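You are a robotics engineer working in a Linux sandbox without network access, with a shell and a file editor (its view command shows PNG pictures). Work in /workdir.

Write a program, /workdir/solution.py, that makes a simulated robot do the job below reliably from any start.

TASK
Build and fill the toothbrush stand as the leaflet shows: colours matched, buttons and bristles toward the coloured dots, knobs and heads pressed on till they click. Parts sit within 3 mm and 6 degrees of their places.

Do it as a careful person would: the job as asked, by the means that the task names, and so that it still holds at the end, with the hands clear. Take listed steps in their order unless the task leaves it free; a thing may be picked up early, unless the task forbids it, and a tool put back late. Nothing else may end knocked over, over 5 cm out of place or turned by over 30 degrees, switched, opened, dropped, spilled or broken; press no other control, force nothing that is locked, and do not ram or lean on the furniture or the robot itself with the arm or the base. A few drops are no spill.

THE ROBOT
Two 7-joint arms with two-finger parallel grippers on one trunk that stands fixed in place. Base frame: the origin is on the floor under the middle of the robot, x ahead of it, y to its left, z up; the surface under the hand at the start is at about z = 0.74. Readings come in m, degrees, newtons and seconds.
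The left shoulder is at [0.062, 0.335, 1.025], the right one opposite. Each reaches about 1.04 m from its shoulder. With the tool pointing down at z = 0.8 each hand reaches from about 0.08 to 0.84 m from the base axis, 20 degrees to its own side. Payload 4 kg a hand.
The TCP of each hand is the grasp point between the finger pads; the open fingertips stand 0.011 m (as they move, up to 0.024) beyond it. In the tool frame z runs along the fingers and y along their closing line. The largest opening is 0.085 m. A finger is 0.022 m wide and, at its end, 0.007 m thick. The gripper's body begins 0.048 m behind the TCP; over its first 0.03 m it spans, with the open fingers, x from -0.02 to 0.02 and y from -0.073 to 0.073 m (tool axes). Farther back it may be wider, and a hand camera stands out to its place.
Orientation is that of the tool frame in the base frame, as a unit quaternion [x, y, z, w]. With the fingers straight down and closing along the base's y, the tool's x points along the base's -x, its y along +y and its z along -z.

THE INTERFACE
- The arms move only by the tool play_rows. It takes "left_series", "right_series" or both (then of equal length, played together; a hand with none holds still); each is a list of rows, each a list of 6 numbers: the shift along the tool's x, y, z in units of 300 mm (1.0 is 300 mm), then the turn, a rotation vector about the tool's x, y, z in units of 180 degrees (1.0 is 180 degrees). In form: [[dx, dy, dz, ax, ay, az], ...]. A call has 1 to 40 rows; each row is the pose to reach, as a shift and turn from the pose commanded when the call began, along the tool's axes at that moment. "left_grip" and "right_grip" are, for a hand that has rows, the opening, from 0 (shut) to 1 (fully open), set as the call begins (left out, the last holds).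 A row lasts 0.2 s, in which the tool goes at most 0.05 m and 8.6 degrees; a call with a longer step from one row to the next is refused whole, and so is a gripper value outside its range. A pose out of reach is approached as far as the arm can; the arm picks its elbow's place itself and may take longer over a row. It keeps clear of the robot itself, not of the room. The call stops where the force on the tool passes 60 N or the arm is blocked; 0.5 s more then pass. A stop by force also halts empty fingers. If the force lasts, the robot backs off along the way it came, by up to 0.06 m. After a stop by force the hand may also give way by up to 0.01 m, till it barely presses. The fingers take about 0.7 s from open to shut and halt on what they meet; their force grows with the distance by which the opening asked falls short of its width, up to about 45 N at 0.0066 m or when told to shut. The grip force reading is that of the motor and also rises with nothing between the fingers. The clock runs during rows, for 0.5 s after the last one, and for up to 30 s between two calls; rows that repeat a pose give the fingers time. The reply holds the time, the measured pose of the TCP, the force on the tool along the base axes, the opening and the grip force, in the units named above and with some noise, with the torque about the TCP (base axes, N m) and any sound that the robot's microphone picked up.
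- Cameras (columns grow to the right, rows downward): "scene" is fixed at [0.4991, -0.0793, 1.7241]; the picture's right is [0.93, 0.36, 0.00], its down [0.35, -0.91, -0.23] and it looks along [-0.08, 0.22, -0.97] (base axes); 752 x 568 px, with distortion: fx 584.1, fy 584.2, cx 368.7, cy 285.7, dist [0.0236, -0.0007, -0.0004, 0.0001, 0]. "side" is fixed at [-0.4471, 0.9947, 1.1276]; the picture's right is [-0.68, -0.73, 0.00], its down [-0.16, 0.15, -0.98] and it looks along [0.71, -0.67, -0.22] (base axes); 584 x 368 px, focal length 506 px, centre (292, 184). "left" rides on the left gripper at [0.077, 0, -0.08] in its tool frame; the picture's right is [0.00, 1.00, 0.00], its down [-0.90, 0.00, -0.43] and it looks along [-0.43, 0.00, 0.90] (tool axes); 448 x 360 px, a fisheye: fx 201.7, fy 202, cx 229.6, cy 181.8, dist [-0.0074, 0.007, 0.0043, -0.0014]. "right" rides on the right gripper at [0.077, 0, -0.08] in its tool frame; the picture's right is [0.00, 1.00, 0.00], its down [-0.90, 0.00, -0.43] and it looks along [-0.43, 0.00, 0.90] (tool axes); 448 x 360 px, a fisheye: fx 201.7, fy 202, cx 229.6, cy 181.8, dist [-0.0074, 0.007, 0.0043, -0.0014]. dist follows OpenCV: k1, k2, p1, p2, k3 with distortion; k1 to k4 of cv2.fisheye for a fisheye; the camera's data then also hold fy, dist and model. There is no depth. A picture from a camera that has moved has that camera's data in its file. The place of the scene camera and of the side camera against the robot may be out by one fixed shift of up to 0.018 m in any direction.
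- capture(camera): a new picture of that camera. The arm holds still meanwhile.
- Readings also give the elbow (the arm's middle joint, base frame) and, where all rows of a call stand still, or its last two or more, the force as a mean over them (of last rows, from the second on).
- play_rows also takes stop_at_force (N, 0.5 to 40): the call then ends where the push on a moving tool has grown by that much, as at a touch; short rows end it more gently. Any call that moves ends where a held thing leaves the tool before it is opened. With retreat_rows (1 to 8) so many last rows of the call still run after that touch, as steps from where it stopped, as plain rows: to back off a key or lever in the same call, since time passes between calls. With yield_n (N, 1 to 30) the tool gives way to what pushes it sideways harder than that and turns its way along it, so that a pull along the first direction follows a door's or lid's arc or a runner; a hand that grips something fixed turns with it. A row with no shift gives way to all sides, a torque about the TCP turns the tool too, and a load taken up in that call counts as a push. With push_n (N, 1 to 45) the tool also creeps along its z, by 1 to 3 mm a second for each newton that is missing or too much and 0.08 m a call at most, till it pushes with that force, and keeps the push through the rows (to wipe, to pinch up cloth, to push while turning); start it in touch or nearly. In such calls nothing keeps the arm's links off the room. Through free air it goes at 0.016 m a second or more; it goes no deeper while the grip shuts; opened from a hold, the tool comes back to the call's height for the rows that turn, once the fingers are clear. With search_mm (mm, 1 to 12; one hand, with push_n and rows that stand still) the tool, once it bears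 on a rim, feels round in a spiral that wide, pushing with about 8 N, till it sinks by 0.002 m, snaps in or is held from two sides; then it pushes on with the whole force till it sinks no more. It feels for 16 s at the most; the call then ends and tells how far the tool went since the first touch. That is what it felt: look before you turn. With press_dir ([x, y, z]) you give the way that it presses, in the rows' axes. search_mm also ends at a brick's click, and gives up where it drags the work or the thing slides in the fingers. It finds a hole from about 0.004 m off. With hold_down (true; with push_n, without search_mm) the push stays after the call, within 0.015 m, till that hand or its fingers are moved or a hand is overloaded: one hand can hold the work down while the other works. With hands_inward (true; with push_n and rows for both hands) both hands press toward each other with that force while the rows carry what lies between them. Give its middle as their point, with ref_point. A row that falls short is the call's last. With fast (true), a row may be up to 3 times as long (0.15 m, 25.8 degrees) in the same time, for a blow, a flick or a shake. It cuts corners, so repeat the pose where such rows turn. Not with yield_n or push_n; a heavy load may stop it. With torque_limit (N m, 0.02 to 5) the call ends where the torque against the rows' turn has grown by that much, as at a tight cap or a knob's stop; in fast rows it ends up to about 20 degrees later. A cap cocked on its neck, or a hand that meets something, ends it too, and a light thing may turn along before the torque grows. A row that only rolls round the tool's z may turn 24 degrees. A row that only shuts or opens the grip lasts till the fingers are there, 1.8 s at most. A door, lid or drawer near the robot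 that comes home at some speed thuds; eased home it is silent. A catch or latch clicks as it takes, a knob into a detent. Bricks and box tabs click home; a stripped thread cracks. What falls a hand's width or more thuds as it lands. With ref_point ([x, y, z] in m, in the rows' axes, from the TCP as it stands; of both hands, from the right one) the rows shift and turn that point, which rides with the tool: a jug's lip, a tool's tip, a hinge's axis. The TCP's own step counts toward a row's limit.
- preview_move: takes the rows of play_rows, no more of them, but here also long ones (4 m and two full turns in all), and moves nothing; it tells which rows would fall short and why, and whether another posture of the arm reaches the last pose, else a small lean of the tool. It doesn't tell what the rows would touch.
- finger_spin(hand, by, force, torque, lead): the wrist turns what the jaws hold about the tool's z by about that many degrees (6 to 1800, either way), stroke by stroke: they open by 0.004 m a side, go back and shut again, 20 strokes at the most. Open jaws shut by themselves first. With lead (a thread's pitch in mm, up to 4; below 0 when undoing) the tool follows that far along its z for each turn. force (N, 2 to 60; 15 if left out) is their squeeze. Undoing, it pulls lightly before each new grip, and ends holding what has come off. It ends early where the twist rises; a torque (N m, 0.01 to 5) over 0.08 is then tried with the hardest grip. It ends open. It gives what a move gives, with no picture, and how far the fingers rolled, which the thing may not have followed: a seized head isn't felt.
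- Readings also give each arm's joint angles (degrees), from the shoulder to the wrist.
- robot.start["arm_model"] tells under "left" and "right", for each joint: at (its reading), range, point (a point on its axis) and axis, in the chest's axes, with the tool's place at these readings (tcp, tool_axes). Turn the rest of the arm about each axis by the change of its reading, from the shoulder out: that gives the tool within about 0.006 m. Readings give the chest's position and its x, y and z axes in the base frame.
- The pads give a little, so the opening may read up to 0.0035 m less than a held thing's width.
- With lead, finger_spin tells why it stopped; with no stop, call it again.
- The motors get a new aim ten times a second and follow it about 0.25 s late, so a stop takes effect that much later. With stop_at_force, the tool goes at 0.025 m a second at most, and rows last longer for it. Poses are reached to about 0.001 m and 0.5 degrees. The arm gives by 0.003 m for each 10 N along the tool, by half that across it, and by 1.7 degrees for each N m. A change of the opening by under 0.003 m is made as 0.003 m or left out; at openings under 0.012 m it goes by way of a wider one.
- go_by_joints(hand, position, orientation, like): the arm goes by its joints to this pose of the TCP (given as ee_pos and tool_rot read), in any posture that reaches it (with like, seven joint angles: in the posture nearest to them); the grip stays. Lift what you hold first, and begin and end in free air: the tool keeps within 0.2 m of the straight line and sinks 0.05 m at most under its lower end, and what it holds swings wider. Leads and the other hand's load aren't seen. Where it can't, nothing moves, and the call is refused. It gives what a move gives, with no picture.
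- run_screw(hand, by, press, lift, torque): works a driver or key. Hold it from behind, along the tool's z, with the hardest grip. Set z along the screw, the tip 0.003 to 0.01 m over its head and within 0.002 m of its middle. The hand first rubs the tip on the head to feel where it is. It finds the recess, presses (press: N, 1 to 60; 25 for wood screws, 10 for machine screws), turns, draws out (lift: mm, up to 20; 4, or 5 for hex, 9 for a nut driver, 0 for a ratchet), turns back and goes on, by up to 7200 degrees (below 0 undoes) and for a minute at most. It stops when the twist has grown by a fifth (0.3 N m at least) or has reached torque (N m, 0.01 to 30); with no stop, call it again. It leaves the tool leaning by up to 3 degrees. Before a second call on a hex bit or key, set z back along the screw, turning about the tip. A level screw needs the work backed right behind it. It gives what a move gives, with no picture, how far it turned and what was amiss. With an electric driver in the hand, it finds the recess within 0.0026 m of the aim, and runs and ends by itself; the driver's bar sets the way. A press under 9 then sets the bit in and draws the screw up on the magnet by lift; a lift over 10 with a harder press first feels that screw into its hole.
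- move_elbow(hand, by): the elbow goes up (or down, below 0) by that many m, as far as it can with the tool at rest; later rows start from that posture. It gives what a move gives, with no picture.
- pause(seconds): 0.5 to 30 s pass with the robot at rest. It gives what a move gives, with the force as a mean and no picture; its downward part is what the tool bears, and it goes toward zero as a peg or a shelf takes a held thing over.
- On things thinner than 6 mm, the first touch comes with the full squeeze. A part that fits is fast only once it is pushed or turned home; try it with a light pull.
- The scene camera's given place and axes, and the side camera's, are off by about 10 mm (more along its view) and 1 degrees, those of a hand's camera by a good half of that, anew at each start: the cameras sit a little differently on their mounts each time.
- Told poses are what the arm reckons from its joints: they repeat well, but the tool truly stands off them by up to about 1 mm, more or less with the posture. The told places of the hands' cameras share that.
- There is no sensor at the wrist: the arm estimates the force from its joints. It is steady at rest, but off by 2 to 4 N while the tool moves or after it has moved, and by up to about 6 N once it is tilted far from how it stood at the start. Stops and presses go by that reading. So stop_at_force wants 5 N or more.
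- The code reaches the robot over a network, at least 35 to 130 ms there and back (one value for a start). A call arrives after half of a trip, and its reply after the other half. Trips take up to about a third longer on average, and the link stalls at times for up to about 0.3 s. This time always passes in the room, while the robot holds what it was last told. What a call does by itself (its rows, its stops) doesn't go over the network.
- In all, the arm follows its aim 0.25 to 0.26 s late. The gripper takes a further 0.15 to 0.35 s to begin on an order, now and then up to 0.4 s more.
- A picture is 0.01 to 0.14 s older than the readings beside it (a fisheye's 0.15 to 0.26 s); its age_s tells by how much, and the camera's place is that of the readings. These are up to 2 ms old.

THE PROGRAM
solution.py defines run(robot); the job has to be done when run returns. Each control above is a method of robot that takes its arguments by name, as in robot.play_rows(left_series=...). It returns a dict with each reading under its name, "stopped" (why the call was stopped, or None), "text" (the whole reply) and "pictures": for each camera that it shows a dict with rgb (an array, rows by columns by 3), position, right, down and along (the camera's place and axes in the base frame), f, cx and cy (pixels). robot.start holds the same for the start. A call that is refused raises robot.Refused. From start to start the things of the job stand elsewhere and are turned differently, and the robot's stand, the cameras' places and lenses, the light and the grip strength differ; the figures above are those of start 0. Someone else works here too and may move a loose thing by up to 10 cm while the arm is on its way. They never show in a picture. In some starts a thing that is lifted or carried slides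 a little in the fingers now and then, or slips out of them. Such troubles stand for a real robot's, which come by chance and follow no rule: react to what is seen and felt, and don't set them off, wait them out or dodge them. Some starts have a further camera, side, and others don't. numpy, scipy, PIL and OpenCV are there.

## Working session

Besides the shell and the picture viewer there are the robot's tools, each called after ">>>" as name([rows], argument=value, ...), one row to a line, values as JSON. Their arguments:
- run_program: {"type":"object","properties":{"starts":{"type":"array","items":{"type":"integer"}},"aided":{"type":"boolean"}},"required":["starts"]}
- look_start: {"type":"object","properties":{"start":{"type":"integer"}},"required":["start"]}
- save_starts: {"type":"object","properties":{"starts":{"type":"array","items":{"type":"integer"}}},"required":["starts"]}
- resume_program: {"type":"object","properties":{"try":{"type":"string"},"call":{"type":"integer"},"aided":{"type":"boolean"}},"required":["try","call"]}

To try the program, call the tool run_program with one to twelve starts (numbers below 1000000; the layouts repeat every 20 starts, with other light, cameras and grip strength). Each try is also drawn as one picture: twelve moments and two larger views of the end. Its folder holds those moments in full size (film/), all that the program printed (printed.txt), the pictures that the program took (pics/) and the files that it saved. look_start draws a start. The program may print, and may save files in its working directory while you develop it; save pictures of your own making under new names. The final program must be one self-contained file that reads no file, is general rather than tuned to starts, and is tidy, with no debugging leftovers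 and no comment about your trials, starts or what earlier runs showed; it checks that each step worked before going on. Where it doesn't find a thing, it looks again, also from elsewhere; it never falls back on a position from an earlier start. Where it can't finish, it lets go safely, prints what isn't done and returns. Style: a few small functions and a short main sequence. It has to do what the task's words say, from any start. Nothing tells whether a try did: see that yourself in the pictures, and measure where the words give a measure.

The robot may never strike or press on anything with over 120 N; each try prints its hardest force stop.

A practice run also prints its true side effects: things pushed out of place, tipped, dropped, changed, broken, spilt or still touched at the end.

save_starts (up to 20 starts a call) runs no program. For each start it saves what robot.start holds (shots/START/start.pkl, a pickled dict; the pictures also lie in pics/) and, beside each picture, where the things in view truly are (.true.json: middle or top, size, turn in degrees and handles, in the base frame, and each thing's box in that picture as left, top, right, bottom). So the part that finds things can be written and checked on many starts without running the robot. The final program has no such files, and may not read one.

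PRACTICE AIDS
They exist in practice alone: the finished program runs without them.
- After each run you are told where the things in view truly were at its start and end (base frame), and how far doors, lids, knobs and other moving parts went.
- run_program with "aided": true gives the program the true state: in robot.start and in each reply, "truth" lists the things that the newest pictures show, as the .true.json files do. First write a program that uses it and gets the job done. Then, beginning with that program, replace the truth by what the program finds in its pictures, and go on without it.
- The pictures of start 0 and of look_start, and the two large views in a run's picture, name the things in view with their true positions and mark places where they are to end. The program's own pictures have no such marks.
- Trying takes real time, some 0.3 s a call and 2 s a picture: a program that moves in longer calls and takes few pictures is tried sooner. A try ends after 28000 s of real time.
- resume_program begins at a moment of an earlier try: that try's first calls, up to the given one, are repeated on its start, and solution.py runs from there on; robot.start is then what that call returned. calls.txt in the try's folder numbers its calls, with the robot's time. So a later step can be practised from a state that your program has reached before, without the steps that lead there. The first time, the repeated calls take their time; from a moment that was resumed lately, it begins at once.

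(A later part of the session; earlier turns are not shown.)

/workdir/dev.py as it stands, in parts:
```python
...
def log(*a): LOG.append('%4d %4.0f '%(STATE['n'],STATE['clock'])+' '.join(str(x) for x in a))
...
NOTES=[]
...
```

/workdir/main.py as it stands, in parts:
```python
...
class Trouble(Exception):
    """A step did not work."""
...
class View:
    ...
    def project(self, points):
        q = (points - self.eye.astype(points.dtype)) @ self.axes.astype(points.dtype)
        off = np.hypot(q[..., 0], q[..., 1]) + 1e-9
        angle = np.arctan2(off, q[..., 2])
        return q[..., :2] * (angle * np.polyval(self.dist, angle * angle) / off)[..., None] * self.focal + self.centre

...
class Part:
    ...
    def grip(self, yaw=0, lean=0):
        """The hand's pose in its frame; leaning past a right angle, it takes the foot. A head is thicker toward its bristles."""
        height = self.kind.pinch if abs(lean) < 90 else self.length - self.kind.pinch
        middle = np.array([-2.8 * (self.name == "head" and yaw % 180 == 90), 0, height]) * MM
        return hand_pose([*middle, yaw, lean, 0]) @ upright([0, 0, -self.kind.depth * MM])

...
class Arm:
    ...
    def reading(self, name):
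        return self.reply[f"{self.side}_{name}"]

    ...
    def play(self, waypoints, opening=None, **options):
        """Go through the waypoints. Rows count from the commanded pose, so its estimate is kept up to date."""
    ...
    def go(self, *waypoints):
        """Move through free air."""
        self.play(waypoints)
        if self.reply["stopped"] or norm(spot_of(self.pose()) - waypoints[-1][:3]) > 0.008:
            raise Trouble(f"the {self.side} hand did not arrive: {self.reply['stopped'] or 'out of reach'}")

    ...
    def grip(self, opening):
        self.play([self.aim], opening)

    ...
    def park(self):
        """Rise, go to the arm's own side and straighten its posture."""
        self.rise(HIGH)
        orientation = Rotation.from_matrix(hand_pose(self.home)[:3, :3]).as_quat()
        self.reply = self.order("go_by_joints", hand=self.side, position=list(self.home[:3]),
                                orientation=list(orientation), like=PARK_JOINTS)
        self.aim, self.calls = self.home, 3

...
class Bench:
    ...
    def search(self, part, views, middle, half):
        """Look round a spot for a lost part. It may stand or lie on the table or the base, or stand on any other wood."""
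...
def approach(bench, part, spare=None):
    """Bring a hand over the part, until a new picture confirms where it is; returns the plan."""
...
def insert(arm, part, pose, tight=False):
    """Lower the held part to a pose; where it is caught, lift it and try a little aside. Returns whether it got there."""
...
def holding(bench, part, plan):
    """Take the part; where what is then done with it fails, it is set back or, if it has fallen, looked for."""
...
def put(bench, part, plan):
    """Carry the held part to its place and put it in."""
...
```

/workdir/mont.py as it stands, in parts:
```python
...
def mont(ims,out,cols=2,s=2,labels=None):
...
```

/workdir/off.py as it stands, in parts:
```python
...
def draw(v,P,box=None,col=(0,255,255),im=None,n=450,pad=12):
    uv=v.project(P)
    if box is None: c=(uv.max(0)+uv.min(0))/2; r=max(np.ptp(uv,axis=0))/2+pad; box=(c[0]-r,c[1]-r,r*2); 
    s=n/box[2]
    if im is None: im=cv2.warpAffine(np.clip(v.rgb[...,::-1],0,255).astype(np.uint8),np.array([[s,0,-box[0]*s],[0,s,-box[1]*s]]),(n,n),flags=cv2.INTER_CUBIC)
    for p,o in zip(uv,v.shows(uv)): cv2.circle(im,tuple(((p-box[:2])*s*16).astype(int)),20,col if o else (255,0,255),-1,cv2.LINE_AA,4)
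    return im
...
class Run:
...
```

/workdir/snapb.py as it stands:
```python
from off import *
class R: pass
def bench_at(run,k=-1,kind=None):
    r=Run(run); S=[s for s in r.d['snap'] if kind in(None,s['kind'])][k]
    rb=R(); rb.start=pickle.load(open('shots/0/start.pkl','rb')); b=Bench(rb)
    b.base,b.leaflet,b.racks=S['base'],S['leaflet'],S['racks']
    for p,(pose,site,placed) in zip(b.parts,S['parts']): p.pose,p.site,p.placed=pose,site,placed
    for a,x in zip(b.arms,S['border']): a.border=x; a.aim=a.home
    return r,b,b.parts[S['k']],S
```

>>> run_program(starts=[69])

```text
start 69: the program ran to its end; ended at 1345 s after 800 calls; force stops 0; side effects: none; picture: runs/033_start69/film.png
truly, at the start (base frame, m): square post middle [0.455, -0.209, 0.796], turned -90.0 degrees; square post middle [0.455, -0.271, 0.796], turned -90.0 degrees; brush rail middle [0.334, 0.055, 0.745], turned -95.0 degrees; blue drip cup middle [0.362, 0.317, 0.751], turned 98.0 degrees; blue toothbrush handle middle [0.55, 0.263, 0.824], turned -78.0 degrees; green drip cup middle [0.418, 0.232, 0.751], turned 14.0 degrees; green toothbrush handle middle [0.55, 0.379, 0.824], turned -115.0 degrees; red drip cup middle [0.471, 0.355, 0.751], turned 50.0 degrees; red toothbrush handle middle [0.55, 0.205, 0.824], turned -60.0 degrees; purple drip cup middle [0.707, 0.283, 0.751], turned 115.0 degrees; purple toothbrush handle middle [0.55, 0.321, 0.824], turned -98.0 degrees; rinsing beaker middle [0.603, 0.45, 0.776], turned 37.0 degrees; mint toothpaste middle [0.709, -0.302, 0.795], turned -109.0 degrees; sand timer middle [0.597, -0.096, 0.78], turned -60.0 degrees; post knob middle [0.398, -0.323, 0.75], turned -139.0 degrees; post knob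 middle [0.496, -0.18, 0.75], turned 26.0 degrees
truly, at the end (base frame, m): square post middle [0.504, 0.128, 0.8], turned 90.0 degrees; square post middle [0.555, -0.174, 0.751], turned -90.0 degrees; brush rail middle [0.334, 0.055, 0.745], turned -95.0 degrees; blue drip cup middle [0.504, 0.078, 0.759], turned 143.0 degrees; blue toothbrush handle middle [0.55, 0.263, 0.824], turned -78.0 degrees; green drip cup middle [0.504, 0.026, 0.759], turned 15.0 degrees; green toothbrush handle middle [0.55, 0.379, 0.824], turned -115.0 degrees; red drip cup middle [0.504, -0.026, 0.759], turned 36.0 degrees; red toothbrush handle middle [0.55, 0.205, 0.824], turned -60.0 degrees; purple drip cup middle [0.504, -0.079, 0.759], turned 85.0 degrees; purple toothbrush handle middle [0.55, 0.321, 0.824], turned -98.0 degrees; rinsing beaker middle [0.603, 0.45, 0.776], turned 37.0 degrees; mint toothpaste middle [0.709, -0.302, 0.795], turned -109.0 degrees; sand timer middle [0.319, 0.441, 0.78], turned -135.0 degrees; post knob middle [0.398, -0.323, 0.75], turned -139.0 degrees; post knob middle [0.485, -0.177, 0.75], turned 29.0 degrees
cpu 128 clock 1345 placed 5 | red cup@110:2pecks | post@214:it slipped out of the [503 -182 754]/90 | timer@248:setdown push [503 -175 751]/90 nopush None [502 -173 754]/90 [561 339 743]/0 None [503 -174 751]/90 [522 -175 744]/0 None [502 -173 754]/90 [503 -171 752]/90 None | post@475:it is not  [502 -173 754]/90 None it is not  [502 -174 754]/90 [504 -165 751]/90 nopush None [502 -173 754]/90 [504 -163 750]/90 nopush None [502 -173 754]/90 [565 333 748]/0 None it is not  [587 -172 753]/90 [503 -175 750]/90 nopush None [587 -173 754]/90 [504 -167 751]/90 nopush [584 -174 753]/90 the post does not get
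```

```bash
cd /workdir && ls runs/033_start69/film && ./lg 033_start69 200 300 | cut -c1-200 | grep -v 'fit standing\|fit fallen' | head -70
```

```text
00_0s.png
01_34s.png
02_81s.png
03_132s.png
04_214s.png
05_300s.png
06_467s.png
07_640s.png
08_794s.png
09_929s.png
10_1149s.png
11_1345s.png
 202 318 view 43 right
 202 318 fit follow_base marks.<lambda> [43] sup 0.97 d [-0.2 -0.1 -0. ] [-0. 0. -0.1] -> [467.5 -0.7 757.9] -0.2
 202 318 fit inspect post.outline [43] sup 0.87 d [ 0.2 -0.6 0. ] [-0. -0. -0.3] -> [504.5 127.5 748. ] -0.4
 202 318 ===== post [ 455.2 -271.3 744.6][-0.7 -0. -0. ]
 202 318 plan post right grip [-181. 0.] key -180 0 turn 0 tilt 0 > False
 204 322 r play {'right_grip': 0.4} [ 453.4 -270.3 901.2] F [ 0.8 -0.2 -0.2] w33.6 g0 q3467 [ 8. 109. 50. -6.] 
 206 323 view 44 right
 206 323 plan post right grip [-88. -0.] key -180 0 turn 0 tilt 0 > False
 208 329 r play {'right_grip': 0.4} [ 454.9 -271.2 900.8] F [ 0.6 0. -0.6] w33.6 g0 q3467 [-13. 108. 50. 77.] 
 210 334 r play {'stop_at_force': 7} [ 455.4 -271.9 820.5] F [ 0.5 -0.6 0.7] w33.6 g0 q3467 [-11. 113. 36. 74.] 
 210 334 gap -0.1
 212 335 view 45 right
 212 335 fit take post.outline [45] sup 0.88 d [-1. 0.5 -0. ] [ 0. -0. -0.9] -> [ 454.7 -271.3 744.6] 91.0
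 213 336 r play {'right_grip': 0.0} [ 455.6 -271.9 821. ] F [ 0.4 -0.6 0.7] w22.0 g45 q3467 [-11. 113. 36. 74.] 
 214 339 TROUBLE in put it slipped out of the fingers
 216 342 r play {'right_grip': 1.0} [ 479.5 -199.2 1060.3] F [0.2 0.1 0.2] w85.1 g0 q3467 [-6. 82. 80. 27.] 
 219 346 view 46 right
 222 352 view 47 right
 225 358 view 48 right
 225 358 search post [ 502.6 -182. 754.1][-164.2 90. -179.2]
 225 358 PRINT post: it slipped out of the fingers
 226 360 r play {'right_grip': 1.0} [ 474.8 -309.8 1059.7] F [0.7 0.5 0.1] w85.1 g0 q3467 [ 25. 88. 79. -89.] 
 228 372 r go_b [ 379.4 -400. 1099.7] F [1. 0.6 0.2] w85.1 g0 q3467 [ 8. 95. 84. 123.] 
 228 372 TROUBLE in approach no hand can take it to its place
 228 372 plan timer left grip [135. 8.] key 135 8 turn -75 tilt 0 > (0, array([320., 440., 740.]))
 228 372 plan timer left grip [210. -8.] key -150 -8 turn 0 tilt 0 > False
 228 372 plan timer left grip [135. 8.] key 135 8 turn -75 tilt 0 > (0, array([320., 440., 740.]))
 230 376 r go_b [ 379.5 -400. 1099.7] F [1. 0.5 0.1] w85.1 g0 q3467 [ 8. 95. 84. 123.] 
 232 381 l play {'left_grip': 0.565} [599.4 -96.5 900.4] F [-0.3 -1.9 -0.4] w47.6 g0 q3467 [ 2. 49. 70. 8.] 
 234 382 view 49 left
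 234 382 plan timer left grip [135. 8.] key 135 8 turn -75 tilt 0 > (0, array([320., 440., 740.]))
 236 384 l play {'left_grip': 0.565} [600.7 -96.4 900.4] F [-0.5 -1.7 -0.6] w47.6 g0 q3467 [ 2. 49. 70. 8.] 
 238 390 l play {'stop_at_force': 7} [599.6 -96.7 811.4] F [ 1.2 -1.3 0.9] w47.6 g0 q3467 [ 3. 56. 58. 9.] 
 238 390 gap 0.6
 240 391 view 50 left
 240 391 fit take timer.outline [50] sup 0.53 d [ 0.1 -1. -0.1] [ 0. 0. -0.] -> [598.1 -97.8 740.7] -0.0
 241 392 l play {'left_grip': 0.0} [599.7 -96.6 811.7] F [ 1.3 -1.3 1.1] w29.7 g45 q3467 [ 3. 56. 58. 9.] 
 245 400 view 51 left
 245 400 fit seen_in_hand timer.outline [51] sup 0.70 d [-0.3 -0.1 0.4] [-0. -0.2 -0. ] -> [320.6 439.9 791.5] -74.8
 245 400 fit seen_in_hand timer.outline [51] sup 0.78 d [-1.2 -0.3 1.8] [-0.2 -0.5 -0. ] -> [321.2 441.2 790. ] -74.8
 245 400 inhand [-1.4 -0.3 1.6] [-0.2 -0.5 -0. ]
 247 403 l play {'stop_at_force': 7} [318.6 438.6 812.2] F [-0.9 -0.9 0.7] w29.7 g45 q3467 [ -4. 129. 32. 153.] ['stopped in row 9 (left hand): TOUCH']
 247 403 gap 3.4
 248 404 l play {'left_grip': 0.565} [318.6 438.6 812.2] F [-1. -1.1 0.6] w48.6 g0 q3467 [ -4. 129. 32. 153.] 
 248 404 TROUBLE in approach no hand can take it to its place
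 248 404 wayout ('left', array([ 548., -126., 772., 270., -32., 0.]), array([ 7.8, -29. , 0. ]))
 251 419 l play {'left_grip': 0.0} [ 547.7 -126. 900.1] F [ 2.5 -1. 0.5] w0.0 g32 q3467 [ 18. 76. 56. -90.] 
 253 424 l play {'stop_at_force': 7} [ 548. -125.9 835.7] F [ 2.5 -1. -0.3] w0.0 g32 q3467 [ 15. 79. 48. -83.] 
 254 427 l play {'stop_at_force': 7} [ 547.7 -125.9 771.3] F [ 1.8 -1.3 1. ] w0.0 g31 q3467 [ 13. 80. 43. -76.] 
 254 427 gap -0.6
 255 429 l play {'stop_at_force': 7} [ 552.9 -141.9 771.4] F [ 2.3 -0.1 0.2] w0.0 g34 q3467 [ 13. 77. 44. -79.] ['stopped in row 7 (left hand): TOUCH']
 255 429 gap -0.5
 257 443 l go_b [ 380.2 399.6 1099.9] F [ 1.1 -1.7 -0.3] w0.0 g32 q3467 [ 7. 95. 83. 123.] 
 259 445 r play {'right_grip': 1.0} [ 379.9 -399.8 1099.7] F [ 0.2 -0.8 -0.2] w85.1 g0 q3467 [ 8. 95. 84. 123.] 
 262 449 view 52 right
 265 454 view 53 right
 268 459 view 54 right
 268 459 search post [ 503.3 -175.2 750.9][-174.1 90. -174.7]
 268 459 TROUBLE in approach no hand can take it to its place
 268 459 wayout None
 270 467 r play {'right_grip': 1.0} [ 554.4 -306.4 1060.3] F [ 0.6 0.2 -0.2] w85.1 g0 q3467 [ 41. 72. 86. -83.] 
 274 476 view 55 right
 277 481 view 56 right
 280 486 view 57 right
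 280 486 search post None
 282 489 r play {'right_grip': 1.0} [ 553.1 -284.5 1060.3] F [0.9 0. 0. ] w85.1 g0 q3467 [ 38. 72. 86. -84.] 
 286 499 view 58 right
 289 502 view 59 right
 292 504 view 60 right
 295 507 view 61 right
```

View /workdir/runs/033_start69/film.png

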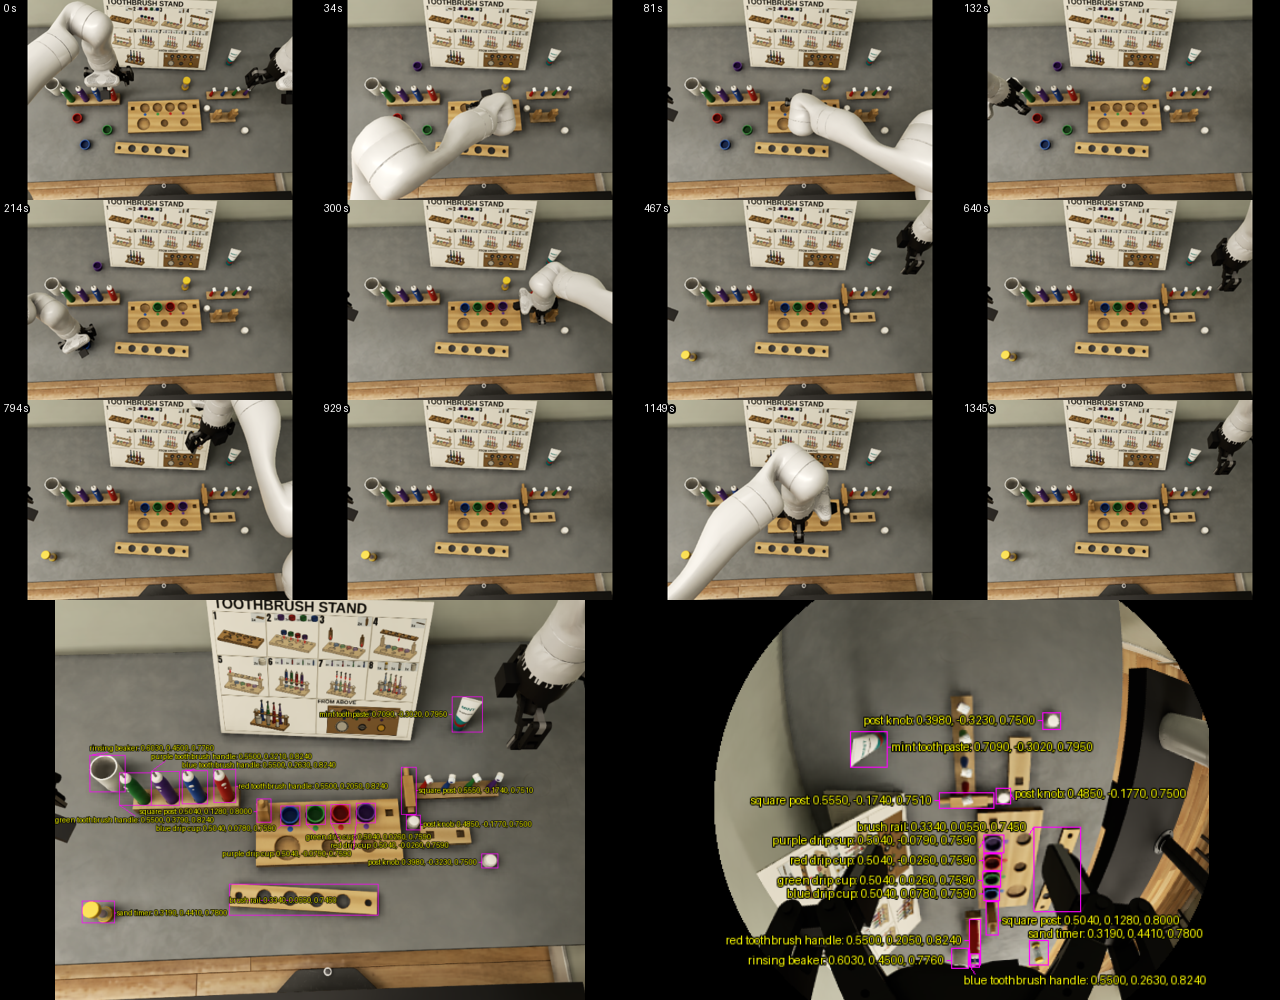

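```bash
cd /workdir && cat > t60.py <<'EOF'
import sys,pickle,glob,re,numpy as np
for d in sorted(glob.glob('runs/03[013]_start*')):
    L=open(d+'/log.txt').read().split('\n')
    out=[];cur=None;want=None
    for l in L:
        if '=====' in l: cur=' '.join(l.split('=====')[1].split('[')[0].split())
        if 'TROUBLE' in l and ('slipped' in l or 'DROP' in l): want=(l.split()[0],'S' if 'slipped' in l else 'D')
        if ' search ' in l and want:
            m=re.search(r'search (.*?) (None|\[.*)',l); p=m.group(2)
            if p!='None':
                v=[float(x) for x in re.findall(r'-?[\d.]+',p)]; p='%.0f,%.0f,%.0f/%.0f'%(v[0],v[1],v[2],90 if abs(v[4])>45 else 180 if abs(v[5])>90 else 0)
            out.append('%s%s %s %s'%(want[1],want[0],m.group(1),p)); want=None
    if out: print(d[5:],' | '.join(out))
EOF
python t60.py; cat mont.py
```

```text
030_start47 S324 red handle 627,304,753/90 | S635 beaker 389,234,766/90 | S739 tube 346,-163,751/90
030_start51 S356 green handle 550,378,743/0 | S582 beaker 649,254,765/90
031_start52 D148 blue cup 643,116,740/0 | D222 post None | D338 rail 286,-37,738/0 | D556 red head 522,-88,843/0 | D621 green head 529,-166,747/90 | D650 tube 564,-180,750/0 | D1085 blue head 551,-218,748/0 | D1205 timer 351,-152,755/90
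031_start53 D215 post None
031_start54 D126 green cup 669,250,736/0 | D238 post None
031_start55 D148 blue cup 532,136,739/0 | D292 rail 416,-102,740/0
031_start56 D123 red cup 704,290,737/0 | D264 post None
031_start57 S101 red cup 550,-54,780/180 | S131 red cup 389,182,761/180 | D310 post 407,3,751/90 | S498 knob 661,-134,740/0 | S576 green handle None | D769 beaker 696,183,765/90 | D911 blue handle None | S1169 purple handle 600,271,743/0 | S1195 purple handle None | D1866 red head 452,-45,766/90 | D1997 green head 569,-175,748/90 | D2321 timer 634,-191,755/90 | D2461 tube 465,-225,753/90 | S2750 tube None
033_start69 S214 post 503,-182,754/90
import cv2,numpy as np,sys,pickle
def mont(ims,out,cols=2,s=2,labels=None):
    o=[]
    for i,im in enumerate(ims):
        im=cv2.resize(im,None,fx=s,fy=s,interpolation=cv2.INTER_CUBIC)
        if labels: cv2.putText(im,str(labels[i]),(5,22),0,.7,(0,255,255),2)
        o.append(im)
    h=max(i.shape[0] for i in o); w=max(i.shape[1] for i in o)
    o=[cv2.copyMakeBorder(i,0,h-i.shape[0],0,w-i.shape[1],0) for i in o]
    while len(o)%cols: o.append(o[0]*0)
    cv2.imwrite(out,np.vstack([np.hstack(o[i:i+cols]) for i in range(0,len(o),cols)]))
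if __name__=='__main__':
    S=pickle.load(open(sys.argv[1],'rb')); ids=[int(a) for a in sys.argv[3:]]
    mont([S[i][2]['rgb'][...,::-1] for i in ids],sys.argv[2],labels=ids)
```

```bash
cd /workdir && cat > gal.py <<'EOF'
"""gallery of look_round searches: gal.py run:call ..."""
from snapb import *
import sys
def snap_at(run,call):
    r=Run(run); ks=[i for i,s in enumerate(x for x in r.d['snap'] if x['kind']=='search') if s['n']>=call and len(s['args'][0])==3]
    return bench_at(run,ks[0],'search')
def crop(v,mid,half=.15,n=330):
    uv=v.project(np.array([[mid[0],mid[1],.76]]))[0]; rad=half/norm(v.eye-[mid[0],mid[1],.76])*200
    return (uv[0]-rad,uv[1]-rad,2*rad)
if __name__=='__main__':
    ims=[];lab=[]
    for a in sys.argv[1:]:
        run,call=a.split(':'); r,b,part,S=snap_at(run,int(call)); ids,mid,half=S['args']
        for i in ids: ims.append(draw(r.v(i),np.array([[mid[0],mid[1],.76]]),crop(r.v(i),mid),n=330)); lab.append(a[-9:]+' '+part.name)
    mont(ims,'v/a.png',cols=6,s=1,labels=lab)
EOF
python gal.py 031_start52:222 031_start53:215 031_start54:238 031_start56:264 031_start57:576 031_start57:911 031_start57:1195 031_start52:556
```

```text
(no output)
```

View /workdir/v/a.png

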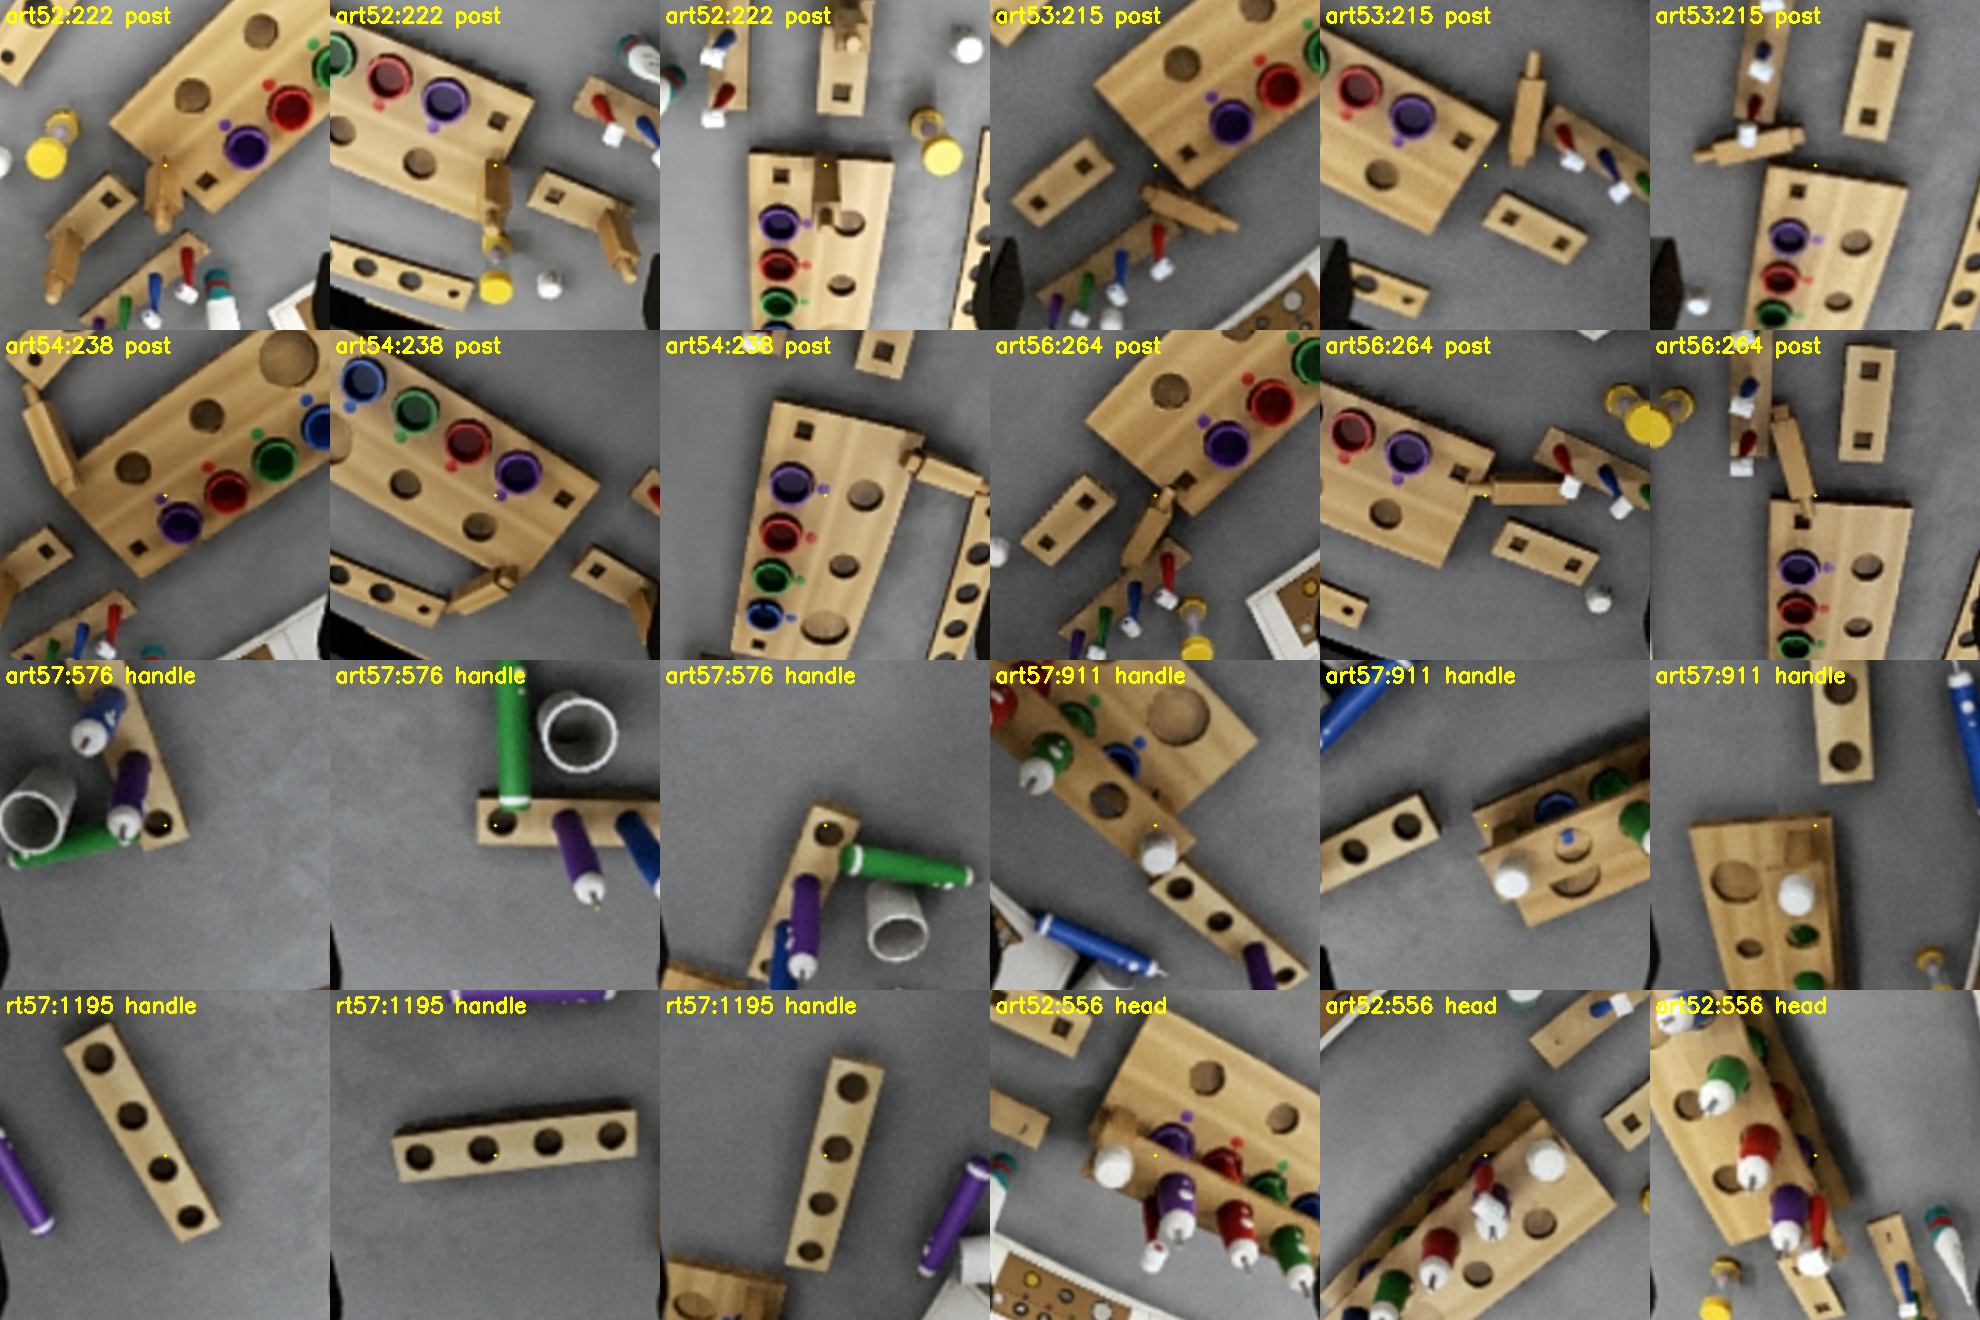

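```bash
cd /workdir && cat >> dev.py <<'EOF'

def gallery(names,build=('cup',)):
    """practice only: let parts fall on their way and record the pictures of the search, without recovery"""
    install=M.install; left=dict(names)
    def inst(b,part):
        if part.name in build: return install(b,part)
        rng=np.random.default_rng(STATE['n']+int(1e4*abs(STATE['seed'])))
        if left.get(part.name,0)<=0: return
        left[part.name]-=1; STATE['part']=str(part); log('===== DROP',part)
        try:
            plan=M.approach(b,part); arm=plan.arm; go=arm.go
            def cut(*w):
                arm.go=go; k=rng.integers(1,min(len(w),10)); go(*w[:k]); arm.play(w[k:k+4],arm.reading('width')+.008); arm.grip(0); raise M.Trouble('DROP')
            with M.holding(b,part,plan):
                arm.go=cut; M.put(b,part,plan)
        except M.Trouble as e:
            log('PRINT',e); b.active.__dict__.pop('go',None); NOTES[:]=[n for n in NOTES if 'DROP' not in n]
            if M.norm(b.active.reading('joint angles')[2])>45: b.active.park()
    M.install=inst
EOF
cat > solution.py <<'EOF'
import sys; sys.path.insert(0,'/workdir')
import dev
dev.gallery(dict(post=2,rail=1,knob=1,handle=2,head=2,beaker=1,timer=1,tube=1))
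run=dev.run
EOF
```

```text
(no output)
```

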